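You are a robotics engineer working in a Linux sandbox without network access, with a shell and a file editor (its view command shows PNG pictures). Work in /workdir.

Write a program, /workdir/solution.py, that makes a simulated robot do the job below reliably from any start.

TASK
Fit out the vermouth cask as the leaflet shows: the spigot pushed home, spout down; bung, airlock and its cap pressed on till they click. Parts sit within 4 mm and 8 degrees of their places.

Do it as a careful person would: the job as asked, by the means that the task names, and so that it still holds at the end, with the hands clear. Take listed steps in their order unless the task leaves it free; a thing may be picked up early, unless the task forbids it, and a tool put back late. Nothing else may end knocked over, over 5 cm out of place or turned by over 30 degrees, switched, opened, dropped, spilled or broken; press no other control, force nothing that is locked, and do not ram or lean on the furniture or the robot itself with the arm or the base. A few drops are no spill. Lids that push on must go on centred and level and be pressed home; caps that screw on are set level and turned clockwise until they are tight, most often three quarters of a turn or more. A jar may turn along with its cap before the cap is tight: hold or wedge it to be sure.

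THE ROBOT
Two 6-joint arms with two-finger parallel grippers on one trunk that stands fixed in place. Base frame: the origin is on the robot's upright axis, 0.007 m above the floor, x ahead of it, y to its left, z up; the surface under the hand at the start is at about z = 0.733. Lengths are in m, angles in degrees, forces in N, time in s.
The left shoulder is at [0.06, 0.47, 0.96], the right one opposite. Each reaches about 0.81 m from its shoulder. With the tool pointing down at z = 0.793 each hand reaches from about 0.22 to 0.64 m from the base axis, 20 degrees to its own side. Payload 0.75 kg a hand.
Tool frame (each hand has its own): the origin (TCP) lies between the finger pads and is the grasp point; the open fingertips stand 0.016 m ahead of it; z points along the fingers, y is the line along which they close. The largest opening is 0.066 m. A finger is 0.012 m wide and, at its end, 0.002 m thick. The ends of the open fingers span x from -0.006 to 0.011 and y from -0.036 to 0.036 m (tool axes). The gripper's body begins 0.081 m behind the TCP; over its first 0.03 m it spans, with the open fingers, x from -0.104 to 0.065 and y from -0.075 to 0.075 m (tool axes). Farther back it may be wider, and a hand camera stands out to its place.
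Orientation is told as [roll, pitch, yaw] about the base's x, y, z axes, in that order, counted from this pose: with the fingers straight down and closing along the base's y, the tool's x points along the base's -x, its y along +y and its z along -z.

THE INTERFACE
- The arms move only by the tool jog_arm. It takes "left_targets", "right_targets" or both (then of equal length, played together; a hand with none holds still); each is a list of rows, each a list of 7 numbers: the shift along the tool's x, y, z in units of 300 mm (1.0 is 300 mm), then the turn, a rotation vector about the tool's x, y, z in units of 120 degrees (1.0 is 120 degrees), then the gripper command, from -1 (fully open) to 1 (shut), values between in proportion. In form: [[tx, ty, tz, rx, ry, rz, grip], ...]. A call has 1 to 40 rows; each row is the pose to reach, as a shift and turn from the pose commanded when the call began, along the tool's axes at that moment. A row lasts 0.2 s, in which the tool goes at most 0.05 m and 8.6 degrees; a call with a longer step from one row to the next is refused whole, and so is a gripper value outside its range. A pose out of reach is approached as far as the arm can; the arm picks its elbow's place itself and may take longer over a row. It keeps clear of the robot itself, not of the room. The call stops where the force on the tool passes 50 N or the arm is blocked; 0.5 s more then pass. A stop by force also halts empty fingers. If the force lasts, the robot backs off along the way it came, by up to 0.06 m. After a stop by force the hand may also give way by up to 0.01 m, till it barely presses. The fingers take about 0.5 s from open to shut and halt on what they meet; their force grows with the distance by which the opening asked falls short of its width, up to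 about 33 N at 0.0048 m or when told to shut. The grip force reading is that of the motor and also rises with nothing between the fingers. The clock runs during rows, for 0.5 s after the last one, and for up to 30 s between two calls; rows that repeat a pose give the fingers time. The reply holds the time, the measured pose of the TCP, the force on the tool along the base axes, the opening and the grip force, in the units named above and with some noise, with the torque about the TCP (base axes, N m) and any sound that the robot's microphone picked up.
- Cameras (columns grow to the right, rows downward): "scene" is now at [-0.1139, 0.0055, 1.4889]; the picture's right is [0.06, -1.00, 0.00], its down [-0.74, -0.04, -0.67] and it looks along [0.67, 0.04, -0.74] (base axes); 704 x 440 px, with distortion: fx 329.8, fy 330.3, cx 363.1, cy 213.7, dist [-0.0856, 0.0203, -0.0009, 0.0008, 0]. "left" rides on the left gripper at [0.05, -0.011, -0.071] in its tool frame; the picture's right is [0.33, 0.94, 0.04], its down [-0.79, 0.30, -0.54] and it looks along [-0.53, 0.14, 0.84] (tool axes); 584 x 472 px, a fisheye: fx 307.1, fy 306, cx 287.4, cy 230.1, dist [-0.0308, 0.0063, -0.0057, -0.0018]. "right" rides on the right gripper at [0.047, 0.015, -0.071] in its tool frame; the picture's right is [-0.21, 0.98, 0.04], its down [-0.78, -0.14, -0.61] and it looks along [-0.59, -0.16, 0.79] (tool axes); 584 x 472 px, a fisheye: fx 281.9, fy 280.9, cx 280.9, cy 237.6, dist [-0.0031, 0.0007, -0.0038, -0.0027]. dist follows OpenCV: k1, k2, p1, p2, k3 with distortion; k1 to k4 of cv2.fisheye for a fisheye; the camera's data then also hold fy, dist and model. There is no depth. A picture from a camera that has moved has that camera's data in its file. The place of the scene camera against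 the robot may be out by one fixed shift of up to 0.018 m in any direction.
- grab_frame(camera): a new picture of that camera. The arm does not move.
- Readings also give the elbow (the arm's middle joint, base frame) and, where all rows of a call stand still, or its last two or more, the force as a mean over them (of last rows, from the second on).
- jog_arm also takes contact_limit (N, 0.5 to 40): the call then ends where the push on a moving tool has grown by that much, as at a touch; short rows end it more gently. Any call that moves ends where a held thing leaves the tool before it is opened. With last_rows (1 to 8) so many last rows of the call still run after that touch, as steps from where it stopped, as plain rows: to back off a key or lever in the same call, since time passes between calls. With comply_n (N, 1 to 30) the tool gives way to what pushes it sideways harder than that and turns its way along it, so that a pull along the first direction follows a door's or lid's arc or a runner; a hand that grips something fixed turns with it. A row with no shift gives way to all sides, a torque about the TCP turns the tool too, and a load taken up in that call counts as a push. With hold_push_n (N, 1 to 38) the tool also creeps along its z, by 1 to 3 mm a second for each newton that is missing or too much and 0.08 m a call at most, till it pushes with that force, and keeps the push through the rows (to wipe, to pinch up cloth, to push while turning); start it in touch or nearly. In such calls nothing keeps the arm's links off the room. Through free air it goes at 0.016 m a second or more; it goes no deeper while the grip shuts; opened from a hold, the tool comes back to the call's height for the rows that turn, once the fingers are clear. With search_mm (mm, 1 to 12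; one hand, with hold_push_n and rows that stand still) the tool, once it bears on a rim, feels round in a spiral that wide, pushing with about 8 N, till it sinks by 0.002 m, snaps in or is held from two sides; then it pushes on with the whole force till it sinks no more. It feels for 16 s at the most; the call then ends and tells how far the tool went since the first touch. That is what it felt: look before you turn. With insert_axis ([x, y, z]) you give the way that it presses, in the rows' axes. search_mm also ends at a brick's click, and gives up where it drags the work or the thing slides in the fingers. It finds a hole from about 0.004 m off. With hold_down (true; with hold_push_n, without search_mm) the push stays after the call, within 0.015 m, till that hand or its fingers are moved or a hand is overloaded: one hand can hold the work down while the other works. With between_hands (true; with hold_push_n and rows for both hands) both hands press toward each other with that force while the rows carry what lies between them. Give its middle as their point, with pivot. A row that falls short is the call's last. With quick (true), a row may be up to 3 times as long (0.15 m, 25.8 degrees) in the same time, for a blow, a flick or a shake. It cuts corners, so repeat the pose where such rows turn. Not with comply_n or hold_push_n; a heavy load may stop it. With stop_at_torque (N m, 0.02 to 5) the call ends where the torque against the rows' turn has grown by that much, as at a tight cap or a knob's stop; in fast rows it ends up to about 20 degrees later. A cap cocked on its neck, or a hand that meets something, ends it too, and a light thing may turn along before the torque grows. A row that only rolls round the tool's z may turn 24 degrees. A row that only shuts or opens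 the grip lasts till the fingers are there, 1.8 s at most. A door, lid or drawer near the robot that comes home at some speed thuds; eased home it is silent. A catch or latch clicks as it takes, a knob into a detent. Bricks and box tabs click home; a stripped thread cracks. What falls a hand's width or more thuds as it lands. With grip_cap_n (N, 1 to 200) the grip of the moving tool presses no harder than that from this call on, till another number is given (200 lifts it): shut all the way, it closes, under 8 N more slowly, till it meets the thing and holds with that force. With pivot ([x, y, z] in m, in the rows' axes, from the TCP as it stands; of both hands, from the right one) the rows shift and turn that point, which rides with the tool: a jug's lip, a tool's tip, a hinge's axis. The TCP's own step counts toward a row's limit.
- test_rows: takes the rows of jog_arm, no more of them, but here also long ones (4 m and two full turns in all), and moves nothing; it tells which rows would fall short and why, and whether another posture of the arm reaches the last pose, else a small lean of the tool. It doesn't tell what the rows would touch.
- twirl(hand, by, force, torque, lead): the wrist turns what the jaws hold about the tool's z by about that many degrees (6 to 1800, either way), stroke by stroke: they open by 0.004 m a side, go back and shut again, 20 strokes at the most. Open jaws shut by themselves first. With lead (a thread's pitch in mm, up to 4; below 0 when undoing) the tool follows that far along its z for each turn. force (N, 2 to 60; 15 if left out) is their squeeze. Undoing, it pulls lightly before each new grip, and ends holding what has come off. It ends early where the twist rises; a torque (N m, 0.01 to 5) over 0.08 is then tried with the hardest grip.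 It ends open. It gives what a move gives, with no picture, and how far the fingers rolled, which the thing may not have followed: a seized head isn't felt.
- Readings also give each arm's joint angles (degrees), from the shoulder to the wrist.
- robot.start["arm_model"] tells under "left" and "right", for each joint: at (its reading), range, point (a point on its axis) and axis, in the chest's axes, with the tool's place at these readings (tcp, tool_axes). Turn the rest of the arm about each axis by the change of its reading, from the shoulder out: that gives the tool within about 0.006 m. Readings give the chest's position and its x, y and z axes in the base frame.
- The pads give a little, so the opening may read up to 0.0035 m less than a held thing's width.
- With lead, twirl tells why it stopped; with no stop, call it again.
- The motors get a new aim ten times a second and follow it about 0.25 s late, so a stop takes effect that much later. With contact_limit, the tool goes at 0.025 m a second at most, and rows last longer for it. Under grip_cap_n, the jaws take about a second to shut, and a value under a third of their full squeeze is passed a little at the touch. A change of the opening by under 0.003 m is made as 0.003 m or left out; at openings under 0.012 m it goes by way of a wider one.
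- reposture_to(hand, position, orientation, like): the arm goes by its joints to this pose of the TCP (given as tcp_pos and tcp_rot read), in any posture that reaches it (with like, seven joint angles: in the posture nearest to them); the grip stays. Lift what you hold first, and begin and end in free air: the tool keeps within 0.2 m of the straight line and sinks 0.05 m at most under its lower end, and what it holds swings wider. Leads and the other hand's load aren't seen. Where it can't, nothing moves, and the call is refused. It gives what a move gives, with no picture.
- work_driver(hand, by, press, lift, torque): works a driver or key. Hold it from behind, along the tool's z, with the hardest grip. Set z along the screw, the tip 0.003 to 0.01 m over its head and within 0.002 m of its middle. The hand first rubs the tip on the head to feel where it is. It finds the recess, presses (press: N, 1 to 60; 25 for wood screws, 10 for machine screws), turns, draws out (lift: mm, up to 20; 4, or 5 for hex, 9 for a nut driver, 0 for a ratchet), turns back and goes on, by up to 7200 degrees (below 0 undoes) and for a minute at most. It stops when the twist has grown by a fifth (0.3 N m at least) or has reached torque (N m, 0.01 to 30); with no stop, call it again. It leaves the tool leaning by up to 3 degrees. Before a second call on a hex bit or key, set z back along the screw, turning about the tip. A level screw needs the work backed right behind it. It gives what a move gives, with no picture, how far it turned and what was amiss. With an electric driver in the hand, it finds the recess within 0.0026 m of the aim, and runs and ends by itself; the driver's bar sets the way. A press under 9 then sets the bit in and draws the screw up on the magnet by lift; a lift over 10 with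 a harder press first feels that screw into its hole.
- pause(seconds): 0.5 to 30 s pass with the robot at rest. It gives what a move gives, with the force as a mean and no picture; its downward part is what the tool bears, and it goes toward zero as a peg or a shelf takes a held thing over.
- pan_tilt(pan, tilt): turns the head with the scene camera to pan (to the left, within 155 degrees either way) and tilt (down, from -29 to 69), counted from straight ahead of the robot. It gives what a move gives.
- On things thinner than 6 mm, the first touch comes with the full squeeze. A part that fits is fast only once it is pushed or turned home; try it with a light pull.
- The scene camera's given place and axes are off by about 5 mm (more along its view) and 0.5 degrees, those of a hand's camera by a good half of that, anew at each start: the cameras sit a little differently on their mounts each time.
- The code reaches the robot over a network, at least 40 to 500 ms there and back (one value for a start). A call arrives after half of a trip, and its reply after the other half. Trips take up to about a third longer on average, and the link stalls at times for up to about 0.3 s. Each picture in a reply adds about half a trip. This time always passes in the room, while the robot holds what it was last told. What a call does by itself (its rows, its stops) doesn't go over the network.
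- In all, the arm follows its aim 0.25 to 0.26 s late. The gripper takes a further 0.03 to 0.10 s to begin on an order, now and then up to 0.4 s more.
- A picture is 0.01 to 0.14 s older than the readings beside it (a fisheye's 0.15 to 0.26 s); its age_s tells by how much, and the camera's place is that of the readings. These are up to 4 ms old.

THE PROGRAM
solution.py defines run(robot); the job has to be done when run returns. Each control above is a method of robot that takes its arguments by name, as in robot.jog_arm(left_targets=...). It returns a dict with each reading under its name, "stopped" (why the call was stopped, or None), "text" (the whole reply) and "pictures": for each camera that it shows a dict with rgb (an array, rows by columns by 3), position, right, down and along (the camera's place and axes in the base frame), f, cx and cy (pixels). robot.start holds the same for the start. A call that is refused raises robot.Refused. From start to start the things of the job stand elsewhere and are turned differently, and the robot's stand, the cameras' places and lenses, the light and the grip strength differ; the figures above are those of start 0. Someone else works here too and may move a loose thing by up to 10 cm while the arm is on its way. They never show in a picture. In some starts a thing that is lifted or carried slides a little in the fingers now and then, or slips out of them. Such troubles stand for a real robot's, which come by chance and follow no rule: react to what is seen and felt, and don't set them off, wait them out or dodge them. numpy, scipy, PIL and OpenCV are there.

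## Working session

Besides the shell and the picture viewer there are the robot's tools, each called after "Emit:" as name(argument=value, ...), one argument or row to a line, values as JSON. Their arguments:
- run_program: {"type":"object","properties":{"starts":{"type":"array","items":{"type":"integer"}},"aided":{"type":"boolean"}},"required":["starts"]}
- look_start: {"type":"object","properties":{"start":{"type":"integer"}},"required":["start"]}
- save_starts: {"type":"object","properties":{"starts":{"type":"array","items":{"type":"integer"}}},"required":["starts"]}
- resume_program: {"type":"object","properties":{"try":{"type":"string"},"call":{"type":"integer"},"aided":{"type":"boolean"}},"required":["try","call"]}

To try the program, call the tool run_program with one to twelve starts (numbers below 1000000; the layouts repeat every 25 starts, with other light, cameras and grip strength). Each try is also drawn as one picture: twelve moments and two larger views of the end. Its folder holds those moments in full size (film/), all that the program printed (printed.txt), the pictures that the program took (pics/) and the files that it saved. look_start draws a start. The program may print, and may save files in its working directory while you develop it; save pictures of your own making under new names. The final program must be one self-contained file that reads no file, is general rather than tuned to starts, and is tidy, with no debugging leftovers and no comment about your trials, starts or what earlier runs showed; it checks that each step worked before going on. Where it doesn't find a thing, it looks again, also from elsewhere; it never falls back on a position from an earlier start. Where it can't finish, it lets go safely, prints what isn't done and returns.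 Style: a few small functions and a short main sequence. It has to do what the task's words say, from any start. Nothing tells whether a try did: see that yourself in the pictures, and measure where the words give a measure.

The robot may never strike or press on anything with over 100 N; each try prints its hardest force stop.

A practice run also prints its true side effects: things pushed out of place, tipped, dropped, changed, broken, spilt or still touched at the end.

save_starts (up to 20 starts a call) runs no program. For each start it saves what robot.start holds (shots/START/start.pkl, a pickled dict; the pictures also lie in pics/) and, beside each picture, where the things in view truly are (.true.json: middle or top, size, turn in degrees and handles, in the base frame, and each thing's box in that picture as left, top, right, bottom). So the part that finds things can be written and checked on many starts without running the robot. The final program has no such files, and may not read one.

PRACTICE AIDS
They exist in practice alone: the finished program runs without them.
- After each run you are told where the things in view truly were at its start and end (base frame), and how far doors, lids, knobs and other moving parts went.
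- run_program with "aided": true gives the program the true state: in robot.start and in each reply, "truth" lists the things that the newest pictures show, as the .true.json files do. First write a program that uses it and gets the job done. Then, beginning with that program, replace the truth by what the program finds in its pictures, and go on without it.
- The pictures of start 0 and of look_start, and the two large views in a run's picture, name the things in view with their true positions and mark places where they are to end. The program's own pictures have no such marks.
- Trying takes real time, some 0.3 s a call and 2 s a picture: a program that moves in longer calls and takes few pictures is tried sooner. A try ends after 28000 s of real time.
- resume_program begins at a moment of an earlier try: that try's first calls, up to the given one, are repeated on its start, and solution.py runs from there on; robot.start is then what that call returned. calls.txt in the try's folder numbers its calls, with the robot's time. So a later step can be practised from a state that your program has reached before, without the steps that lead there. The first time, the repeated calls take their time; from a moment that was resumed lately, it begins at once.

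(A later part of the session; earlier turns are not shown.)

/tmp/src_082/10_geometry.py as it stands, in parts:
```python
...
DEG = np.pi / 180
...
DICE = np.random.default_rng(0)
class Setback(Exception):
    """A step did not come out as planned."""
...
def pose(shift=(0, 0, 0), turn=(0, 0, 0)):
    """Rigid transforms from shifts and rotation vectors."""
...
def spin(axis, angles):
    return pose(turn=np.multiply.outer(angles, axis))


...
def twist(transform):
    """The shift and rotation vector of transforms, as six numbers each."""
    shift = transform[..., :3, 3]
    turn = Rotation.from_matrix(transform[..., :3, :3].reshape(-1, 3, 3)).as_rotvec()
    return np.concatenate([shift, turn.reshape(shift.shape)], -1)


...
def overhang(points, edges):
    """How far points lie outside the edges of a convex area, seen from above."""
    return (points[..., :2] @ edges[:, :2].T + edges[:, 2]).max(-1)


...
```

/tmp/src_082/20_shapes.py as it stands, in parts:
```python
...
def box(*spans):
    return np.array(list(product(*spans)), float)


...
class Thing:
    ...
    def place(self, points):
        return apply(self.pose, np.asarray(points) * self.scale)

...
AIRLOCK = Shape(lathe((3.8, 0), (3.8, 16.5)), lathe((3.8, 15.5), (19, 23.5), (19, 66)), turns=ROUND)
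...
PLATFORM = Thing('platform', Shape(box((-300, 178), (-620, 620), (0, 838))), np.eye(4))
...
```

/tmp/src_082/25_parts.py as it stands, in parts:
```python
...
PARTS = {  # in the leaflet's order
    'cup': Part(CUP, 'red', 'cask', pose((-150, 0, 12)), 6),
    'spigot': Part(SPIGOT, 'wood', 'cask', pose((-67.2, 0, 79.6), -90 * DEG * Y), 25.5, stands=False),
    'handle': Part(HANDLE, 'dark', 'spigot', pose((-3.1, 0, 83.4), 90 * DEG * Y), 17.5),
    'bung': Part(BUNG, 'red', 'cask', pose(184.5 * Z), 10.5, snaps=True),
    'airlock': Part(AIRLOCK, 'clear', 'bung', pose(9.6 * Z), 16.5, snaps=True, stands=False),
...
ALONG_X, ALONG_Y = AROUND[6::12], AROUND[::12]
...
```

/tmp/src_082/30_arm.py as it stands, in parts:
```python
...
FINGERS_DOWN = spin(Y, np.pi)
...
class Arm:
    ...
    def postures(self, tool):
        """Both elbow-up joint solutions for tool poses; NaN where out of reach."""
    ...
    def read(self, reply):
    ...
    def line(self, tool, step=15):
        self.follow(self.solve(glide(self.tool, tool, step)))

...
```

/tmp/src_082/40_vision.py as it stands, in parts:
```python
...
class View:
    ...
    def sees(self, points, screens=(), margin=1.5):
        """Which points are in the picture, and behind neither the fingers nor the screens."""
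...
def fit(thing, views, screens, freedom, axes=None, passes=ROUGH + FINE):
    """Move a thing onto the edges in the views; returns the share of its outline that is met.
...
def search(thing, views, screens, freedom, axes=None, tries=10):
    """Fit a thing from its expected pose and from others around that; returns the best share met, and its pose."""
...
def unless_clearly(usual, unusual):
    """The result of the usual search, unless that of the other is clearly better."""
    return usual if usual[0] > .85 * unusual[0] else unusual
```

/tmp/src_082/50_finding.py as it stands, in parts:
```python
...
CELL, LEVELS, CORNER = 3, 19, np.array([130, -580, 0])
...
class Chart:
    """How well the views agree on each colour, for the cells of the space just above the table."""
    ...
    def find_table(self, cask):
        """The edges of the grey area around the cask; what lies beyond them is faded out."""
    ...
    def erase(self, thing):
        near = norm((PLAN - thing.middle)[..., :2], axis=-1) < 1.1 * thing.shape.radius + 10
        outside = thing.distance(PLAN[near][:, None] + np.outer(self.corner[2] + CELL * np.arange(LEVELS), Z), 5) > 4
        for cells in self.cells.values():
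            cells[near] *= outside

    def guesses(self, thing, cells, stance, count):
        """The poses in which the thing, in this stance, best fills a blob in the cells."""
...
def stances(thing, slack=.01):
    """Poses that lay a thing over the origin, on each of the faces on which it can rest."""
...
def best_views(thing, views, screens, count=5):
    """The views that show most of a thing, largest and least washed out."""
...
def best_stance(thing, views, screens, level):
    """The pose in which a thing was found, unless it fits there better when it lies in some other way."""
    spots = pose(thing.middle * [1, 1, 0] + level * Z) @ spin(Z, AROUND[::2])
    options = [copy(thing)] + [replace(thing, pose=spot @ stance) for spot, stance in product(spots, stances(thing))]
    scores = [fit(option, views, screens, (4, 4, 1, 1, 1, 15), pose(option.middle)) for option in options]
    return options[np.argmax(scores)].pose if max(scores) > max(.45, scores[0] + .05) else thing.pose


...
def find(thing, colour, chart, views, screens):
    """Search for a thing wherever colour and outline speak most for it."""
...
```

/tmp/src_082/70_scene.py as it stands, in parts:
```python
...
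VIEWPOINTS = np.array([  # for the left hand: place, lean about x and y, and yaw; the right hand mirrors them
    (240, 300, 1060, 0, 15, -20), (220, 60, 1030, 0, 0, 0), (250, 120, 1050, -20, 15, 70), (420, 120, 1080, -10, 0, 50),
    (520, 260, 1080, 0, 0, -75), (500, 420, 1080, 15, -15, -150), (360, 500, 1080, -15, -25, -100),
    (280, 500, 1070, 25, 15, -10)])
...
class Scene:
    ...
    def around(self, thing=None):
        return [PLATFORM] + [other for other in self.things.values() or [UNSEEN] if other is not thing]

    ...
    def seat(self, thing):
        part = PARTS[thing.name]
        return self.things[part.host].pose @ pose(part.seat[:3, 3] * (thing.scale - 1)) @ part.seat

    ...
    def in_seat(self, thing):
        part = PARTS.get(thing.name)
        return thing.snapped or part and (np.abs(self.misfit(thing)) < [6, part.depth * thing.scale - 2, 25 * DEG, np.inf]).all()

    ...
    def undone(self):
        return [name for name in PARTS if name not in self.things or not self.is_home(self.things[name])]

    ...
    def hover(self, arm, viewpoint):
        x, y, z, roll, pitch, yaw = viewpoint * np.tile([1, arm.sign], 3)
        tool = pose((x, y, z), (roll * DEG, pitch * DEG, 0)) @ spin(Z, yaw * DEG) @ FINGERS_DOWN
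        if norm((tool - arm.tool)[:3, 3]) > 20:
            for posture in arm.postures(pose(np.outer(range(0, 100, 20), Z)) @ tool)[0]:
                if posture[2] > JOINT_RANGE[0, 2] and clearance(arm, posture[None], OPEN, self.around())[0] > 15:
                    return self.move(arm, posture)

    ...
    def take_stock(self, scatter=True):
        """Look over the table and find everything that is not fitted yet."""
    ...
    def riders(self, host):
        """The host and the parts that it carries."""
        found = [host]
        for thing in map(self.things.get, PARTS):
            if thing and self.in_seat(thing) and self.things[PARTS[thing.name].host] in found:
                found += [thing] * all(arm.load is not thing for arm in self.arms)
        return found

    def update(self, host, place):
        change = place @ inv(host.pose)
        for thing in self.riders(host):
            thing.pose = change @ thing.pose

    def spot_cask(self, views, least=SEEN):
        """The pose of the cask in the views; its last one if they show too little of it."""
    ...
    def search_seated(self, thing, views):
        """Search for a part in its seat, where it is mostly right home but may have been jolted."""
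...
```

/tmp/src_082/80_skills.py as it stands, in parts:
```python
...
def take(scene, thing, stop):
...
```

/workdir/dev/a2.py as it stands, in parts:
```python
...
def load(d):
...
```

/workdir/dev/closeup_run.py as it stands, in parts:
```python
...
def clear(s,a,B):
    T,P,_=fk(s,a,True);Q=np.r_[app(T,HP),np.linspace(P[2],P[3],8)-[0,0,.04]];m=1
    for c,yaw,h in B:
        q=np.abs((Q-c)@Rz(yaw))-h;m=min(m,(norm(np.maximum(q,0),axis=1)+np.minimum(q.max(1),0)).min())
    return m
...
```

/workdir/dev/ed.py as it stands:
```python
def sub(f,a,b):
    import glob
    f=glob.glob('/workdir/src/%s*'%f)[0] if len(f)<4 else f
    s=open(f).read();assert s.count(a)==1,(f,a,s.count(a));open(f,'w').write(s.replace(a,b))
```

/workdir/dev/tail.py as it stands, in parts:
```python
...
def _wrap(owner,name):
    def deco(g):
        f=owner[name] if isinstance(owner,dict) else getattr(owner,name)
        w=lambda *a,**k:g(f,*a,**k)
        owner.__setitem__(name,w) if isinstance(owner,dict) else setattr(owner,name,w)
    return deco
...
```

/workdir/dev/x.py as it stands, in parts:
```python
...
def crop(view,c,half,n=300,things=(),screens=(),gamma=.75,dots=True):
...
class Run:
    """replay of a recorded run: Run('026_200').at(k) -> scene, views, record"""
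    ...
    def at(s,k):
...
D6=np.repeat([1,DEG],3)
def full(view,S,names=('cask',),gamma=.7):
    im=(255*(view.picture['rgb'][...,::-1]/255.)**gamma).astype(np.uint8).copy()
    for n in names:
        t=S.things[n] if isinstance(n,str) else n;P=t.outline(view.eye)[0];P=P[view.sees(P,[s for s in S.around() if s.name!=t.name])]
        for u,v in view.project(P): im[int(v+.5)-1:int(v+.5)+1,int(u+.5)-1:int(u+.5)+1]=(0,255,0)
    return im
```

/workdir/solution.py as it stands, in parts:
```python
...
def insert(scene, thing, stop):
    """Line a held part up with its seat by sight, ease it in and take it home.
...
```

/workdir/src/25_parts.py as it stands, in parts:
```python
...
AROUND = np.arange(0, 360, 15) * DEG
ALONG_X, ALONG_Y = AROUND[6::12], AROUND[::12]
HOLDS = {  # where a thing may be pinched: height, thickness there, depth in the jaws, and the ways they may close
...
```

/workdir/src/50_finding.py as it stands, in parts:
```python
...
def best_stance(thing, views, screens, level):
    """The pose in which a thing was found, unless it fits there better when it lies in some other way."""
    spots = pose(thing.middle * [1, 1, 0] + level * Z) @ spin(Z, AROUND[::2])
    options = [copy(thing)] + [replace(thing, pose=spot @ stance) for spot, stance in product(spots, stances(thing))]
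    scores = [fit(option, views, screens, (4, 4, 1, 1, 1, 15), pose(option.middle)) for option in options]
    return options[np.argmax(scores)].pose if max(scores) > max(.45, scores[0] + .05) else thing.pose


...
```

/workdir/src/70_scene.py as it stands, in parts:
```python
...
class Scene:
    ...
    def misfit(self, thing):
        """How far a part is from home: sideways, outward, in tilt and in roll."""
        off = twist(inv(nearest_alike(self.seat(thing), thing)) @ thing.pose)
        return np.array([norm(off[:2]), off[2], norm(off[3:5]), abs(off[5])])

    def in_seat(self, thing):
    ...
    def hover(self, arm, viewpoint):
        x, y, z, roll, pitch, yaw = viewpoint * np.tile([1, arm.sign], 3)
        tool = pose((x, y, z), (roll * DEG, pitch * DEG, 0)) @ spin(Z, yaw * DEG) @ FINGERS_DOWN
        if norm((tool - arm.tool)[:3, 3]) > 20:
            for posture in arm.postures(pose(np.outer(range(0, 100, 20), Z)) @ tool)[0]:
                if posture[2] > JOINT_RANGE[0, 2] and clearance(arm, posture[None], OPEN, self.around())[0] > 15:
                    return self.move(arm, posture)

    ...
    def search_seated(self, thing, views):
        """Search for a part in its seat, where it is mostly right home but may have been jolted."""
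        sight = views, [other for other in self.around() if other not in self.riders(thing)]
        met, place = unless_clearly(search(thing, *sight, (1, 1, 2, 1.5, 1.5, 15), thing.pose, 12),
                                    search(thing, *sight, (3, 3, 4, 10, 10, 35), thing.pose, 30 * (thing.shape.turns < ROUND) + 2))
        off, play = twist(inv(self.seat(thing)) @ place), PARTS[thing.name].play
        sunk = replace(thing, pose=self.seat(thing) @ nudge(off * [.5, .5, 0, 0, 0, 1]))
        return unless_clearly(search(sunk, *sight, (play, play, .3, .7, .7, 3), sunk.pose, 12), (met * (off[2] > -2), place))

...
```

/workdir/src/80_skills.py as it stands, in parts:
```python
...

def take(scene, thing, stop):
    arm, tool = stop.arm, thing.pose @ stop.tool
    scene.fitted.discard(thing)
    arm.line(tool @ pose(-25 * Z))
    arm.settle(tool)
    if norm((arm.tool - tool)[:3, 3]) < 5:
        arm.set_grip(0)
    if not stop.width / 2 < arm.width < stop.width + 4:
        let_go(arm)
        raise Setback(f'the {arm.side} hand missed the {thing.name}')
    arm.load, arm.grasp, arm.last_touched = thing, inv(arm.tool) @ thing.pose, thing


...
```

View /tmp/m.png

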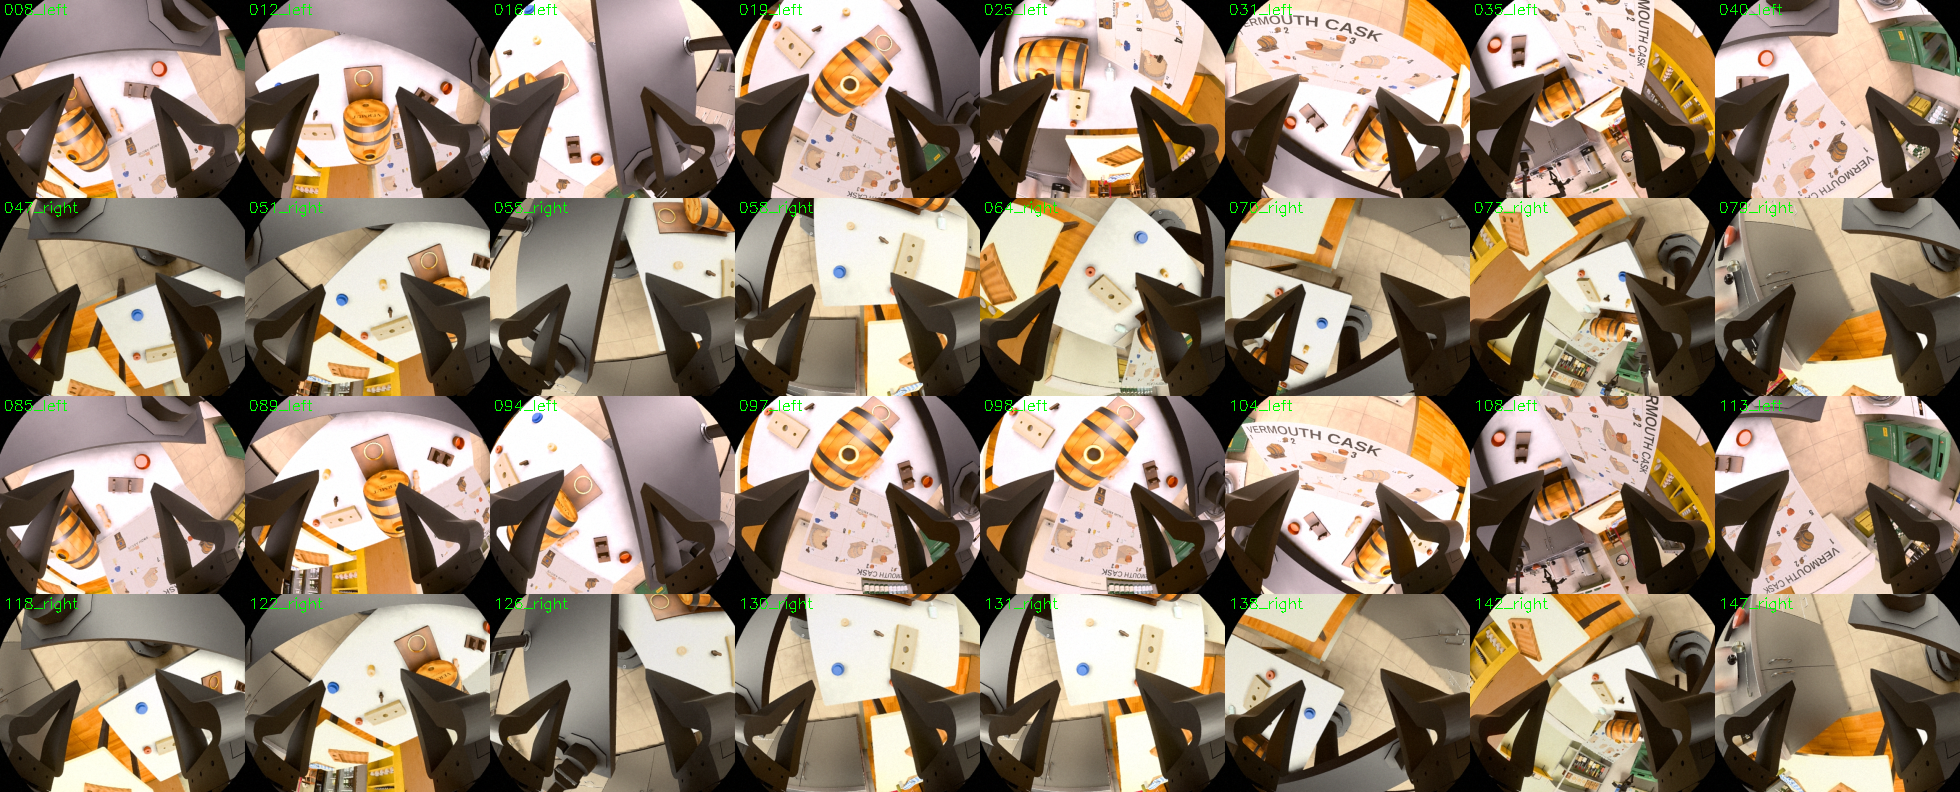

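```bash
cd /workdir; sed -n 715,802p solution.py; cat dev/ed.py; cat dev/build.sh; grep -n "def _wrap" -A12 dev/tail.py; grep -n "rec\b\|_rec\|'watch'" dev/tail.py | head; python - <<'E'
import sys;sys.path.insert(0,'dev')
from x import *
R=Run('076_1033');print([(i,{k:v for k,v in r.items() if k not in('things','arms','views','top','place','fitted','snapped')}) for i,r in enumerate(R.rec)][5:12])
E
```

```text
CELL, LEVELS, CORNER = 3, 19, np.array([130, -580, 0])
PLAN = CORNER + CELL * np.moveaxis(np.mgrid[:222, :414, :1], 0, -1)[:, :, 0]
COLOURS = {  # red less green, green less blue, and red, as shares of the table's grey: means, then spreads
    'table': ((0, 0, 1), (.015, .02, .12)),
    'shade': ((.02, .03, .7), (.025, .035, .2)),
    'wood': ((.16, .23, 1.25), (.07, .1, .22)),
    'dark': ((.14, .09, .5), (.045, .06, .22)),
    'red': ((.47, .19, 1.05), (.15, .12, .3)),
    'yellow': ((.16, .55, 1.15), (.08, .18, .25)),
    'blue': ((-.26, -.36, .43), (.1, .13, .25)),
    'clear': ((-.09, .01, 1.05), (.035, .045, .18)),
}


def commonest(pixels):
    pixels = DICE.choice(pixels, 500)
    traits = np.log(pixels) @ [[1, 0, .1], [-1, 1, 0], [0, -1, 0]]
    alike = norm(traits[:, None] - traits, axis=2) < .03
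    return np.median(pixels[alike[alike.sum(1).argmax()]], axis=0)


def colour_shares(plan):
    """For each pixel of a picture scaled to the table's grey, the likelihood of each colour, and of any but grey."""
    traits = plan @ np.float32([[1, 0, 1], [-1, 1, 0], [0, -1, 0]])
    odds = np.stack([(1 + (((traits - mean) / spread) ** 2).sum(-1) / 8) ** -5.5 / spread.prod()
                     for mean, spread in np.float32(list(COLOURS.values()))], -1)
    return np.dstack([odds, odds[..., 2:].sum(-1)]) / odds.sum(-1, keepdims=True)


class Chart:
    """How well the views agree on each colour, for the cells of the space just above the table."""

    def __init__(self, views, level, screens):
        self.corner = CORNER + level * Z
        sums = np.zeros((LEVELS, *PLAN.shape[:2], len(COLOURS) + 2), np.float32)
        for view in views:
            coarse = PLAN[1::3, 1::3] + level * Z
            seen = view.sees(coarse.reshape(-1, 3), screens, 2).reshape(coarse.shape[:2]).repeat(3, 0).repeat(3, 1)
            plan = sample(view.picture['rgb'], view.project(PLAN + level * Z)) + np.float32(3)
            core = seen & (np.abs(PLAN - [400, 60, 0]) < [190, 370, 1]).all(-1)
            if core.sum() < 2000:
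                continue
            votes = np.log(.06 + colour_shares(plan / commonest(plan[core])))
            votes = np.dstack([votes, np.ones_like(plan[..., 0])]) * seen[..., None]
            row, column, height = (view.eye - self.corner) / CELL
            for index in range(LEVELS):
                towards_eye = cv2.getRotationMatrix2D((column, row), 0, 1 - index / height)
                sums[index] += cv2.warpAffine(votes, towards_eye, PLAN.shape[1::-1])
        self.cells = {colour: np.exp((sums[..., index] - .8) / (sums[..., -1] + .3)).transpose(1, 2, 0)
                      for index, colour in enumerate([*COLOURS, 'any'])}

    def at(self, colour, points):
        index = np.clip(np.rint((points - self.corner) / CELL).astype(int), 0, np.array(self.cells[colour].shape) - 1)
        return self.cells[colour][tuple(np.moveaxis(index, -1, 0))]

    def find_table(self, cask):
        """The edges of the grey area around the cask; what lies beyond them is faded out."""
        labels = ndimage.label(ndimage.binary_opening(self.cells['table'][..., 0] > .22, iterations=3))[0]
        near = labels[norm((PLAN - cask.middle)[..., :2], axis=-1) < 250]
        edges = ConvexHull(PLAN[np.isin(labels, near[near > 0]), :2]).equations
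        for cells in self.cells.values():
            cells *= np.interp(overhang(PLAN, edges), (-20, 40), (1, 0))[..., None]
        return edges

    def erase(self, thing):
        near = norm((PLAN - thing.middle)[..., :2], axis=-1) < 1.1 * thing.shape.radius + 10
        outside = thing.distance(PLAN[near][:, None] + np.outer(self.corner[2] + CELL * np.arange(LEVELS), Z), 5) > 4
        for cells in self.cells.values():
            cells[near] *= outside

    def guesses(self, thing, cells, stance, count):
        """The poses in which the thing, in this stance, best fills a blob in the cells."""
        inside, reach = apply(stance, thing.shape.inside * thing.scale) / CELL, int(thing.shape.radius * thing.scale / CELL) + 4
        flat = cells @ np.histogram(inside[:, 2], np.arange(LEVELS + 1) - .5, density=True)[0].astype(np.float32)
        turns, fills = spin(Z, np.linspace(0, 2 * np.pi, 2 * reach, endpoint=False)), []
        for turn in turns:
            body = np.histogram2d(*apply(turn, inside).T[:2], np.arange(-reach, reach + 2) - .5)[0]
            ring = ndimage.maximum_filter(body > 0, 7) ^ ndimage.binary_dilation(body)
            fills.append(cv2.filter2D(flat, -1, body / body.sum() - ring / ring.sum()))
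        fills, found = np.array(fills), []
        for _ in range(count):
            turn, row, column = np.unravel_index(fills.argmax(), fills.shape)
            near = norm(PLAN - PLAN[row, column], axis=2) < thing.shape.radius
            for way in (turn, turn - reach):
                place = PLAN[near][fills[way, near].argmax()] + self.corner * Z
                found.append(pose(place) @ turns[way] @ stance)
            fills[:, near] = -1
        return found
def sub(f,a,b):
    import glob
    f=glob.glob('/workdir/src/%s*'%f)[0] if len(f)<4 else f
    s=open(f).read();assert s.count(a)==1,(f,a,s.count(a));open(f,'w').write(s.replace(a,b))
#!/bin/bash
# build.sh [dev]
cd /workdir; cat src/*.py > solution.py
[ "$1" = dev ] && cat dev/tail.py $2 >> solution.py
python3 -m py_compile solution.py && wc -l solution.py; rm -rf __pycache__
39:def _wrap(owner,name):
40-    def deco(g):
41-        f=owner[name] if isinstance(owner,dict) else getattr(owner,name)
42-        w=lambda *a,**k:g(f,*a,**k)
43-        owner.__setitem__(name,w) if isinstance(owner,dict) else setattr(owner,name,w)
44-    return deco
45-@_wrap(globals(),'search')
46-def _(f,*a,**k): m=f(*a,**k);_ST.setdefault('mets',[]).append(round(float(m[0]),2));return m
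47-@_wrap(Scene,'watch')
48-def _(f,S,view,t,*a,**k):
49-    _keep(S,'watch',[view],t.name);P=t.pose.copy();_ST['mets']=[];mode='hand' if t is view.arm.load else 'seat' if S.in_seat(t) else 'table';ax=view.tool@pose(PINCH) if mode=='hand' else P
50-    try: return f(S,view,t,*a,**k)
51-    finally:
6:_LOG=open('log.txt','w',1);_ST={'n':0,'pic':0,'t':0,'ims':[],'rec':[],'sum':[]};_D=np.repeat([1,DEG],3)
32:    _os.makedirs('w',exist_ok=True);cv2.imwrite('w/%03d_%s.jpg'%(len(_ST['rec'])-1,t.name),im)
37:    _ST['rec'].append(None)
38:    with open('rec.pkl','ab') as f: _pk.dump(dict(_snap(S),kind=kind,name=name,views=[_vw(v) for v in views]),f)
47:@_wrap(Scene,'watch')
49:    _keep(S,'watch',[view],t.name);P=t.pose.copy();_ST['mets']=[];mode='hand' if t is view.arm.load else 'seat' if S.in_seat(t) else 'table';ax=view.tool@pose(PINCH) if mode=='hand' else P
52:        _log('  watch#%d'%(len(_ST['rec'])-1),t.name,mode,_ST['mets'],twist(inv(ax)@t.pose@inv(P)@ax)/_D,*(['misfit',twist(inv(nearest_alike(S.seat(t),t))@t.pose)/_D] if t.name in PARTS and S.misfit(t)[0]<15 else []))
53:        _crop(view,t,S.around(),'%d %s %s'%(len(_ST['rec'])-1,mode,_ST['mets']))
60:def _(f,S,*a,**k): V=f(S,*a,**k);_keep(S,'survey',V);_log('survey#%d'%(len(_ST['rec'])-1));return V
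64:    _log('STOCK#%d'%(len(_ST['rec'])-1),*['%s %s z%.2f;'%(n,t.middle.round(),t.pose[2,2]) for n,t in S.things.items() if n not in old or norm(old[n]-t.middle)>3],'missing',[n for n in SOUGHT if n not in S.things])
[(5, {'call': 74, 'kind': 'watch', 'name': 'cup'}), (6, {'call': 76, 'kind': 'watch', 'name': 'cup'}), (7, {'call': 79, 'kind': 'watch', 'name': 'cup'}), (8, {'call': 85, 'kind': 'watch', 'name': 'cup'}), (9, {'call': 85, 'kind': 'visit', 'name': 'spigot'}), (10, {'call': 90, 'kind': 'watch', 'name': 'spigot'}), (11, {'call': 95, 'kind': 'insert', 'name': 'spigot'})]
```

```bash
cd /workdir/dev; cat > k1.py <<'E'
from x import *
S,V=pickle.load(open('/tmp/s1311.pkl','rb'));cask=S.things['cask'];known=[PLATFORM]+[t for n,t in S.things.items() if n!='table'];ims=[]
for W in (V[:16],V[16:32]):
    chart=Chart(W,cask.pose[2,3],[PLATFORM,cask,S.things['leaflet']]);raw={c:chart.cells[c].copy() for c in('clear','any')};top=chart.find_table(cask)
    for t in known[3:]:chart.erase(t)
    t=Thing('airlock',AIRLOCK,np.eye(4),cask.scale);c=np.array([614,162,755.]);print('overhang',overhang(c,top))
    st=[s for s in stances(t) if abs(s[2,2])<.1][0]
    for yaw in range(0,360,45):
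        o=replace(t,pose=pose((*c[:2],cask.pose[2,3]),yaw*DEG*Z)@st);B=best_views(o,W,known);met=fit(o,B,known,(5,5,2.5,6,6,15),pose(o.middle));P=o.place(AIRLOCK.inside)
        I=tuple(np.rint((P-chart.corner)/CELL).astype(int).clip(0).T)
        print(yaw,'met %.2f clear %.3f any %.3f raw %.3f'%(met,chart.at('clear',P).mean(),chart.at('any',P).mean(),raw['clear'][I].mean()),o.middle,[(v.no,round(v.sees(P,known).mean(),1)) for v in B] if not yaw else '')
    print('nearest guess',min(norm(replace(t,pose=g).middle-c) for s in stances(t,1) for h in('clear','any') for g in chart.guesses(t,chart.cells[h],s,5)))
    m,p=find(t,'clear',chart,W,known);print('find',m,replace(t,pose=p).middle,flush=True)
    U=[v for v in W if v.sees(c[None],known)[0]];print([v.no for v in U]);ims+=[crop(v,c,70,250,gamma=1.5) for v in U]
cv2.imwrite('/tmp/m.png',np.hstack(ims))
E
cat > k2.py <<'E'
from x import *
def both(S,t,views):
    keep=t.pose;a=S.search_seated(t,views);t.pose=a[1]@spin(Z,np.pi);b=S.search_seated(t,views);t.pose=keep
    roll=lambda p:twist(inv(S.seat(t))@p)[5]/DEG
    return '%.2f/%.2f(%.0f,%.0f)'%(a[0],b[0],roll(a[1]),roll(b[1]))
S,V=pickle.load(open('/tmp/s1309.pkl','rb'))
for n in('cup','spigot'): t=S.things[n];t.pose=S.seat(t)
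for v in V:
    if v.no in(157,161): S.update(S.things['cask'],S.spot_cask([v]));print(1309,v.no,both(S,t,[v]),flush=True)
W=[v for v in V if v.no>200][:16];S.update(S.things['cask'],S.spot_cask(W));print('survey',both(S,t,best_views(t,W,S.around(t))),flush=True)
for d in sorted(glob.glob('/workdir/runs/07[146]_*/rec.pkl'))[::3]:
    R=Run(d.split('/')[-2]);out=[]
    for k,r in enumerate(R.rec):
        if r['kind']=='watch' and r['name']=='spigot':
            S,W,_=R.at(k);t=S.things['spigot']
            if S.in_seat(t) and W[0].arm.load is not t and len(out)<4: out.append(both(S,t,W))
    print(R.name,*out,flush=True)
E
time (timeout 170 python k1.py > /tmp/o1 2>&1 & timeout 170 python k2.py > /tmp/o2 2>&1; wait); cat /tmp/o1 /tmp/o2
```

```text
overhang -172.12093292254087
0 met 0.38 clear 0.209 any 0.220 raw 0.209 [613.1 158.4 753.4] [(73, np.float64(1.0)), (19, np.float64(0.6)), (64, np.float64(1.0)), (58, np.float64(1.0)), (25, np.float64(1.0))]
45 met 0.31 clear 0.212 any 0.226 raw 0.212 [613.1 156.8 754.4] 
90 met 0.17 clear 0.201 any 0.224 raw 0.201 [610.2 154.5 754.8] 
135 met 0.19 clear 0.182 any 0.234 raw 0.182 [618.4 158.5 757. ] 
180 met 0.18 clear 0.192 any 0.224 raw 0.192 [617.9 155.9 754.5] 
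225 met 0.16 clear 0.187 any 0.209 raw 0.187 [622.  158.5 754.4] 
270 met 0.16 clear 0.195 any 0.222 raw 0.195 [625.4 160.6 754.3] 
315 met 0.16 clear 0.174 any 0.209 raw 0.174 [610.9 161.8 753.8] 
nearest guess 9.610766326533156
find 0.191924761569308 [633.  150.  755.1]
[19, 25, 58, 64, 73]
overhang -168.89052375682303
0 met 0.40 clear 0.323 any 0.328 raw 0.323 [615.7 160.  755. ] [(138, np.float64(0.9)), (108, np.float64(0.5)), (142, np.float64(1.0)), (131, np.float64(1.0)), (130, np.float64(1.0))]
45 met 0.37 clear 0.313 any 0.318 raw 0.313 [615.4 161.1 755.5] 
90 met 0.18 clear 0.274 any 0.281 raw 0.274 [618.1 160.6 754.9] 
135 met 0.20 clear 0.244 any 0.274 raw 0.244 [618.1 159.4 756.5] 
180 met 0.20 clear 0.249 any 0.278 raw 0.249 [616.3 157.4 754.9] 
225 met 0.13 clear 0.193 any 0.208 raw 0.193 [611.4 163.7 755. ] 
270 met 0.12 clear 0.205 any 0.219 raw 0.205 [617.1 167.6 754.4] 
315 met 0.17 clear 0.306 any 0.312 raw 0.306 [617.7 159.1 754. ] 
nearest guess 9.511610304364943
find 0.3912866915946425 [615.9 160.7 755.5]
[97, 98, 130, 131, 138, 142]
1309 157 0.51/0.71(6,-178)
1309 161 0.57/0.67(2,-178)
survey 0.51/0.70(-0,-178)
071_111 0.72/0.57(72,-102) 0.69/0.43(73,-105) 0.68/0.43(13,-165) 0.62/0.49(14,-167)
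071_2017 0.73/0.43(72,-116) 0.72/0.38(72,-99) 0.69/0.42(-0,-179) 0.73/0.70(-0,-180)
071_27 0.55/0.51(62,-105) 0.69/0.44(61,-114) 0.65/0.41(-1,-179) 0.58/0.58(1,-178)
071_807 0.75/0.47(61,-123) 0.73/0.39(61,-108) 0.75/0.48(-1,-178) 0.75/0.59(-1,-180)
074_2000 0.71/0.60(89,-79) 0.74/0.55(89,-90) 0.70/0.47(16,-164) 0.70/0.48(15,-166)
074_2004 0.62/0.51(90,-75) 0.72/0.46(90,-80) 0.73/0.51(-1,-178) 0.68/0.69(2,-178)
074_2007 0.69/0.49(60,-120) 0.71/0.35(61,-121) 0.65/0.41(-0,-178) 0.64/0.53(0,-178)
074_2011 0.50/0.36(88,-102) 0.66/0.41(90,-86) 0.67/0.37(16,-161) 0.60/0.36(16,-163)
076_1028 0.74/0.57(-4,161) 0.74/0.48(-5,174) 0.61/0.50(1,-180) 0.60/0.52(1,-179)
076_1036 0.66/0.33(88,-104) 0.68/0.42(90,-86) 0.69/0.43(16,-161) 0.59/0.45(16,-165)
076_1044 0.70/0.58(-30,138) 0.66/0.48(-31,151) 0.62/0.53(1,-179) 0.63/0.63(1,180)
076_1048 0.75/0.55(-43,134) 0.69/0.47(-44,137) 0.67/0.53(-0,-179) 0.68/0.66(0,-179)
real	1m18.072s
user	1m35.671s
sys	0m3.090s
```

View /tmp/m.png

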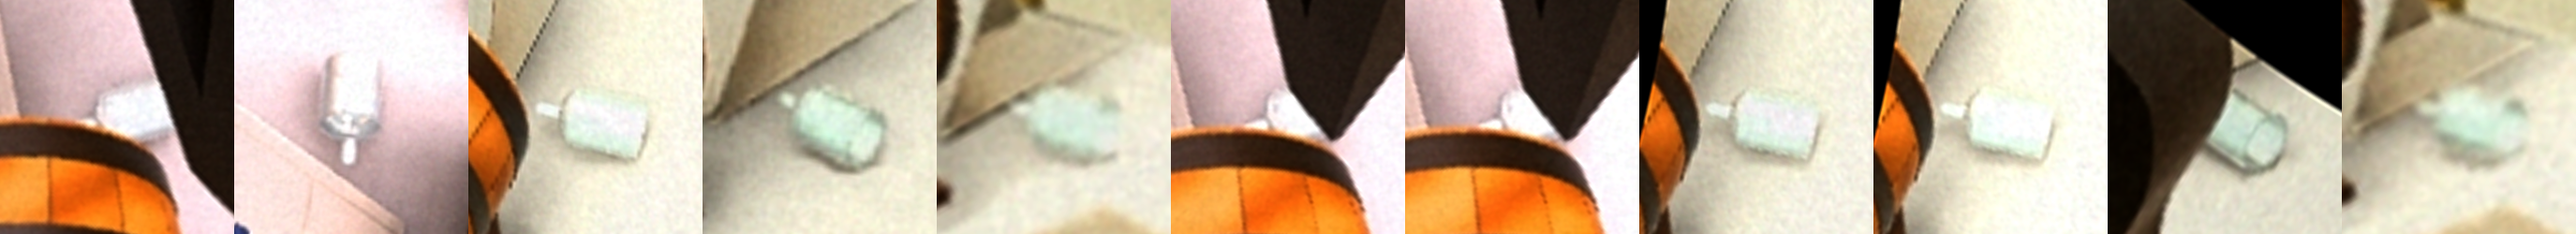

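```bash
cd /workdir/dev; ls ../src; python - <<'E'
from ed import sub
import glob
sub('70','''in tilt and in roll."""
''','''in tilt and in roll."""
        if PARTS[thing.name].host not in self.things:
            return np.full(4, np.inf)
''')
sub('70','''arm.postures(pose(np.outer(range(0, 100, 20), Z)) @ tool)[0]''','''arm.postures(pose(box((0, -25, -50), [0], range(0, 100, 20))) @ tool)[0]''')
sub('70','''        """Search for a part in its seat, where it is mostly right home but may have been jolted."""
''','''        """Search for a part in its seat, where it is mostly right home but may have been jolted.

        The bare spigot looks much the same half a turn on, so it is tried that way round too."""
''')
sub('70','''        off, play = twist(''','''        if thing.name == 'spigot' and len(self.riders(thing)) == 1 and not views[0].arm.load:
            turned = replace(thing, pose=place @ spin(Z, np.pi))
            met, place = unless_clearly((met, place), search(turned, *sight, (1, 1, 2, 1.5, 1.5, 15), turned.pose, 16))
        off, play = twist(''')
sub('50','''    options = [copy(thing)] + [replace(thing, pose=spot @ stance) for spot, stance in product(spots, stances(thing))]
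''','''    places = [*thing.pose @ spin(Z, ALONG_Y), *(spot @ stance for spot, stance in product(spots, stances(thing)))]
    options = [replace(thing, pose=place) for place in places]
'''.replace('ALONG_Y','AROUND[::12]'))
f=[f for f in glob.glob('../src/*.py') if 'def take(' in open(f).read()][0]
sub(f,'''    scene.fitted.discard(thing)
    arm.line(tool @ pose(-25 * Z))
''','''    scene.fitted.discard(thing)
    if norm(twist(inv(arm.tool) @ tool)[3:]) > 90 * DEG:
        raise Setback(f'the {thing.name} is the other way round')
    arm.line(tool @ pose(-25 * Z))
''')
E
grep -n "^def box" -A2 ../src/*.py; grep -n "^def twist" -A6 ../src/*.py; grep -n "^def nearest_alike" -A4 ../src/*.py
cat > resume1309.py <<'E'

@_wrap(Scene,'__init__')
def _(f,S,robot):
    for side in('left','right'): robot.start.setdefault('pictures',{}).update(robot.grab_frame(camera=side)['pictures'])
    f(S,robot);_ST['S']=S;a=S.arms[0];a.line(pose((-20,0,140))@a.tool)
@_wrap(Scene,'get_bearings')
def _(f,S,V):
    f(S,V)
    for n in('cup','spigot'):
        t=S.things[n]=Thing(n,PARTS[n].shape,np.eye(4),S.things['cask'].scale);t.pose=S.seat(t)
@_wrap(Scene,'undone')
def _(f,S): return [n for n in f(S) if n in('cup','spigot','handle')]
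E
cat > k3.py <<'E'
from x import *
S,V=pickle.load(open('/tmp/s1309.pkl','rb'));t=S.things['spigot'];K=[PLATFORM]+[S.things[n] for n in('cask','leaflet','block','rest','cup')]
p=best_stance(t,best_views(t,V[:16],K),K,S.things['cask'].pose[2,3]);print('stance',t.middle,replace(t,pose=p).middle,p[:3,0],flush=True)
for n in('cup','spigot'): t=S.things[n];t.pose=S.seat(t)
for v in V:
    if v.no in(157,161): S.update(S.things['cask'],S.spot_cask([v]));m,p=S.search_seated(t,[v]);print(v.no,m,twist(inv(S.seat(t))@p)/D6,flush=True)
S,V=pickle.load(open('/tmp/s1311.pkl','rb'));print(S.undone());moved=[]
S.move=lambda a,q:moved.append(1)
for a in S.arms:
    for i,vp in enumerate(VIEWPOINTS):
        moved.clear();a.reading=a.postures(pose((300,300*a.sign,900))@FINGERS_DOWN)[0]
        for _ in range(20): S.hover(a,vp+DICE.uniform(-1,1,6)*[15,30,0,5,5,15])
        print(len(moved),end=' ',flush=True)
S.survey=lambda s:V[16:32];S.take_stock();print(S.things['airlock'].middle,S.things['airlock'].pose[:3,2],S.undone())
E
(python k3.py > /tmp/o1 2>&1 &) ; sleep 25; cat /tmp/o1; cd ..; dev/build.sh dev dev/resume1309.py; grep -n "grab" runs/083_start1309/calls.txt | sed -n '30,35p' | cut -c1-100; head -3 runs/083_start1309/calls.txt | cut -c1-200
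```

```text
10_geometry.py
20_shapes.py
25_parts.py
30_arm.py
40_vision.py
45_calibration.py
50_finding.py
60_planning.py
70_scene.py
80_skills.py
../src/20_shapes.py:9:def box(*spans):
../src/20_shapes.py-10-    return np.array(list(product(*spans)), float)
../src/20_shapes.py-11-
../src/10_geometry.py:50:def twist(transform):
../src/10_geometry.py-51-    """The shift and rotation vector of transforms, as six numbers each."""
../src/10_geometry.py-52-    shift = transform[..., :3, 3]
../src/10_geometry.py-53-    turn = Rotation.from_matrix(transform[..., :3, :3].reshape(-1, 3, 3)).as_rotvec()
../src/10_geometry.py-54-    return np.concatenate([shift, turn.reshape(shift.shape)], -1)
../src/10_geometry.py-55-
../src/10_geometry.py-56-
../src/25_parts.py:38:def nearest_alike(place, thing):
../src/25_parts.py-39-    """Of the poses in which a thing at this place looks the same, the one nearest to its own."""
../src/25_parts.py-40-    turn, step = inv(place) @ thing.pose, 2 * np.pi / thing.shape.turns
../src/25_parts.py-41-    return place @ spin(Z, step * round(np.arctan2(turn[1, 0] - turn[0, 1], turn[0, 0] + turn[1, 1]) / step))
../src/25_parts.py-42-
stance [544.4 272.8 763.1] [544.4 272.8 763.1] [ 0.2  0.9 -0.5]
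157 0.7129222398754793 [  -0.3    0.3    0.3    2.7    0.6 -177.6]
161 0.689198128019653 [  -0.6   -0.3    0.7    2.4    0.1 -178.3]
['cup', 'spigot', 'handle', 'bung', 'airlock', 'float', 'cap']
20 20 20 20 20 20 20 20 20 20 20 20 20 20 20 20 1686 solution.py
132:132 290.1 s grab_frame
140:140 312.9 s grab_frame
149:149 332.5 s grab_frame
154:154 346.3 s grab_frame
160:160 356.0 s grab_frame
168:168 376.6 s grab_frame
1 0.8 s reposture_to
2 1.7 s reposture_to
3 2.5 s reposture_to
```

```bash
cd /workdir; cp /tmp/src_082/50_finding.py src/; dev/build.sh dev dev/resume1309.py; cat /tmp/o1
```

```text
1685 solution.py
stance [544.4 272.8 763.1] [544.4 272.8 763.1] [ 0.2  0.9 -0.5]
157 0.7129222398754793 [  -0.3    0.3    0.3    2.7    0.6 -177.6]
161 0.689198128019653 [  -0.6   -0.3    0.7    2.4    0.1 -178.3]
['cup', 'spigot', 'handle', 'bung', 'airlock', 'float', 'cap']
20 20 20 20 20 20 20 20 20 20 20 20 20 20 20 20 [615.6 160.2 755.3] [ 0.6 -0.8 -0. ] ['cup', 'spigot', 'handle', 'bung', 'airlock', 'float', 'cap']
```

Emit:
resume_program(
  try="083_start1309",
  call=132,
)

```text
start 1309: the program ran to its end; ended at 962 s after 302 calls; force stops 0; side effects: none; picture: runs/085_start1309/film.png
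truly, at the start (base frame, m): vermouth cask middle [0.44, 0.154, 0.836], turned -105.0 degrees; wooden spigot middle [0.544, 0.287, 0.753], turned -129.0 degrees; spigot handle middle [0.249, -0.203, 0.757], turned -159.0 degrees; copper drip cup middle [0.333, 0.412, 0.75], turned -108.0 degrees; airlock float middle [0.337, -0.005, 0.763], turned 57.0 degrees; bored bung middle [0.395, 0.008, 0.75], turned -102.0 degrees; airlock body middle [0.236, -0.066, 0.756], turned 121.0 degrees; airlock cap middle [0.547, 0.011, 0.75], turned -51.0 degrees; fittings block middle [0.494, -0.175, 0.748], turned -121.0 degrees; tap rest middle [0.495, 0.318, 0.758], turned -107.0 degrees
truly, at the end (base frame, m): vermouth cask middle [0.441, 0.154, 0.836], turned -105.0 degrees; wooden spigot middle [0.374, 0.171, 0.808], turned -105.0 degrees; spigot handle middle [0.338, 0.18, 0.831], turned 75.0 degrees; copper drip cup middle [0.338, 0.18, 0.762], turned 100.0 degrees; airlock float middle [0.337, -0.005, 0.763], turned 57.0 degrees; bored bung middle [0.395, 0.008, 0.75], turned -102.0 degrees; airlock body middle [0.236, -0.066, 0.756], turned 121.0 degrees; airlock cap middle [0.547, 0.011, 0.75], turned -51.0 degrees; tap rest middle [0.494, 0.316, 0.758], turned -108.0 degrees
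Looking again, because the handle does not go in
All parts are fitted.
spiL spiL hanR > ! _ spiL hanR > hanL hanL | fitted 7 | real 678 cpu 174
```

```bash
cd /workdir; dev/build.sh; cp solution.py /tmp/solution_086.py; rm -rf /tmp/src_086; cp -r src /tmp/src_086; diff /tmp/solution_082.py solution.py; grep -n "spigot\|handle" runs/085_start1309/log.txt | cut -c1-190 | head -40
```

```text
1580 solution.py
1171a1172,1173
>         if PARTS[thing.name].host not in self.things:
>             return np.full(4, np.inf)
1207c1209
<             for posture in arm.postures(pose(np.outer(range(0, 100, 20), Z)) @ tool)[0]:
---
>             for posture in arm.postures(pose(box((0, -25, -50), [0], range(0, 100, 20))) @ tool)[0]:
1293c1295,1297
<         """Search for a part in its seat, where it is mostly right home but may have been jolted."""
---
>         """Search for a part in its seat, where it is mostly right home but may have been jolted.
> 
>         The bare spigot looks much the same half a turn on, so it is tried that way round too."""
1296a1301,1303
>         if thing.name == 'spigot' and len(self.riders(thing)) == 1 and not views[0].arm.load:
>             turned = replace(thing, pose=place @ spin(Z, np.pi))
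>             met, place = unless_clearly((met, place), search(turned, *sight, (1, 1, 2, 1.5, 1.5, 15), turned.pose, 16))
1344a1352,1353
>     if norm(twist(inv(arm.tool) @ tool)[3:]) > 90 * DEG:
>         raise Setback(f'the {thing.name} is the other way round')
3:[61 407s] STOCK#1 cask [442. 152. 837.] z1.00; leaflet [709. 231. 867.] z1.00; table [500.   0. 713.] z1.00; cup [339. 178. 763.] z1.00; spigot [374. 170. 825.] z-0.01; block [ 495. -177. 
4:[61 407s] VISIT#2 spigot left cost 7.0 tilt 73 h 58 w 19.2 at [422. 157. 818.] q [ -15.   50.  117. -100.   88.   77.]
6:[68 451s]   watch#3 spigot seat [0.64, 0.66, 0.48, 0.63] [-0.4  0.4  0.7 -0.2  1.   0.2] misfit [  -0.6   -0.5    0.7    2.8    0.4 -177.8]
9:[74 459s]   watch#4 spigot hand [0.69, 0.7] [-0.   0.6 -0.4  0.4  0.4  0.3] misfit [  -0.4   -0.4    0.7    2.1    0.8 -177.4]
12:[89 504s]   watch#5 spigot seat [0.7, 0.74, 0.48, 0.66] [ -1.9   3.7  -0.3   0.8  -1.7 -14.1] misfit [ -1.    0.6   0.    0.1  -1.9 -28.8]
13:[89 504s] VISIT#6 spigot left cost 1.4 tilt 18 h 58 w 19.2 at [422. 158. 818.] q [-39.  19. 115. -18.  32. -12.]
15:[94 518s]   watch#7 spigot seat [0.7, 0.71, 0.53, 0.68] [ 0.1 -0.7  0.4 -0.5  0.6 -0.8] misfit [ -1.2  -0.1   0.4  -0.3  -1.2 -29.7]
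18:[98 524s]   watch#8 spigot hand [0.67, 0.68] [ 0.1  0.3 -0.4 -0.5 -0.8 -0.3] misfit [  0.1   0.3   0.6   0.1  -1.9 -30.2]
21:[105 538s]   watch#9 spigot seat [0.72, 0.71, 0.55, 0.59] [ 0.8 -0.2  1.8 -0.1 -1.8  0.5] misfit [-0.7 -0.2  1.5 -0.  -1.3  0.3]
22:[105 538s] VISIT#10 handle right cost 2.3 tilt 40 h 33 w 8.3 at [ 251. -205.  738.] q [  44.   35.   97.   15.   86. -163.]
24:[113 560s]   watch#11 handle table [0.67, 0.67] [ 0.1  1.  -0.  -0.   0.   0.9]
27:[117 567s] INSERT#12 handle right cost 2.9 tilt 40 h 33 w 8.3 at [341. 179. 814.] q [ 65.  55.  43.   9.  43. -15.]
29:[122 579s]   watch#13 spigot seat [0.79, 0.79, 0.68] [-0.3 -0.1 -2.3  0.6 -0.  -0.6] misfit [-1.  -0.2 -0.7  0.6 -1.3 -0.3]
30:[122 579s]   watch#14 handle hand [0.55, 0.58] [ 1.9  0.8  1.8 -0.2  1.5  0. ] misfit [ 0.1 -0.5 28.8  2.7 -0.5 -1. ]
32:[124 582s]   watch#15 spigot seat [0.77, 0.78, 0.7] [-0.   0.8  0.1  0.1  0.2 -0. ] misfit [-1.   0.5 -0.7  0.7 -1.1 -0.3]
33:[124 582s]   watch#16 handle hand [0.55, 0.59] [-0.3  0.1 -0.6 -0.7  1.   0.1] misfit [ 0.3  2.  24.5  1.2 -0.4  0.3]
36:[130 590s]   watch#17 spigot seat [0.77, 0.77, 0.65] [ 0.4 -0.4 -0.3 -0.8 -1.3  2.4] misfit [-0.6  0.2 -0.9 -0.2 -2.5  2.1]
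37:[130 590s]   watch#18 handle hand [0.6, 0.61] [ 0.1 -0.1  0.2  0.2  1.1 -0.4] misfit [ 1.5 -0.5 18.1 -2.2 -1.1  1.2]
39:[132 593s]   watch#19 spigot seat [0.8, 0.8, 0.71] [-0.4  0.1  0.4  1.1  1.4 -0.3] misfit [-1.   0.3 -0.5  0.9 -1.1  1.8]
40:[132 593s]   watch#20 handle hand [0.54, 0.56] [ 0.1  0.1  0.3 -0.1 -0.1  0.1] misfit [-0.2 -1.  21.7  0.3  1.3 -1.2]
43:[135 598s]   watch#21 spigot seat [0.77, 0.78, 0.66] [-0.3  0.8 -0.   0.5 -0.1  1.8] misfit [-1.3  1.1 -0.5  1.4 -1.2  3.7]
44:[135 598s]   watch#22 handle hand [0.6, 0.61] [ 0.2 -0.2  0.2  0.   0.1 -0. ] misfit [-0.9 -1.5 16.8 -2.3 -0.2 -0.4]
46:[137 601s]   watch#23 spigot seat [0.79, 0.8, 0.73] [ 0.1 -0.3  0.1 -0.8 -0.   1.5] misfit [-1.3  0.8 -0.5  0.6 -1.3  5.1]
47:[137 601s]   watch#24 handle hand [0.56, 0.57] [-0.2  0.   0.1 -0.  -0.2 -0. ] misfit [-1.7 -0.2 21.8 -1.8  0.1 -0.2]
50:[143 610s]   watch#25 spigot seat [0.77, 0.79, 0.69] [ 0.2 -0.9 -0.  -0.4 -0.4  2.1] misfit [-0.9 -0.1 -0.5  0.1 -1.7  7.3]
51:[143 610s]   watch#26 handle hand [0.6, 0.6] [ 0.1 -0.3  0.1  0.1  0.1 -0. ] misfit [ 0.8 -1.9 17.2 -3.1 -0.5  1. ]
52:[143 610s] SETBACK the handle does not go in ['assemble', 'fit_parts', 'carry', 'insert'] [35.9, 8.2]
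53:[143 610s] SET_DOWN#27 handle right cost 2.3 tilt 40 h 33 w 8.3 at [ 251. -205.  738.] q [  44.   35.   97.   15.   86. -163.]
54:[148 623s]   watch#28 handle hand [0.57, 0.62] [-1.   0.1  2.1  0.4 -1.   1.1]
56:[154 632s]   watch#29 handle table [0.66, 0.66] [-0.1 -0.1 -0.1  0.1  0.1  1.9]
60:[217 759s] VISIT#32 spigot left cost 1.0 tilt 14 h 58 w 19.2 at [422. 157. 818.] q [-47.  22. 108.   7.  42. -37.]
62:[223 800s]   watch#33 spigot seat [0.7, 0.71, 0.53, 0.67] [ 0.1  0.2  1.4 -0.1  0.3  3.1] misfit [-0.9  0.1  0.9 -0.  -1.4 10.4]
65:[227 806s]   watch#34 spigot hand [0.72, 0.73] [ 0.3  0.1 -0.1 -0.6 -0.8  0.5] misfit [-0.  -0.   1.2 -0.3 -2.2  9.7]
68:[236 819s]   watch#35 spigot seat [0.72, 0.75, 0.56, 0.69] [ 0.   0.7 -0.1  0.2 -1.3  0.3] misfit [-1.2 -0.1  0.2 -0.1 -0.9  0.1]
69:[236 819s] VISIT#36 handle right cost 1.2 tilt 40 h 31 w 33.9 at [ 249. -205.  739.] q [ 29.  16. 137.  67.  44.  41.]
71:[243 835s]   watch#37 handle table [0.71, 0.71] [ 1.   0.7  0.5  0.1  0.2 -0.1]
74:[248 843s] INSERT#38 handle right cost 2.1 tilt 40 h 31 w 33.9 at [341. 179. 813.] q [  72.   57.   41.  -23.   48. -143.]
76:[254 862s]   watch#39 spigot seat [0.64, 0.64, 0.62] [ 0.5 -0.3 -0.2 -0.2  0.7  1.5] misfit [-0.8 -0.3  0.1 -0.3 -0.2  1.6]
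77:[254 862s]   watch#40 handle hand [0.59, 0.6] [ 0.2  0.7  0.3 -0.1  0.   0.1] misfit [ 0.9 -1.6 29.9 -0.9  1.5 59.5]
79:[256 864s]   watch#41 spigot seat [0.72, 0.73, 0.68] [-0.7  0.1 -0.3  0.3  0.8 -0.7] misfit [-1.5 -0.2 -0.3  0.   0.6  0.9]
```

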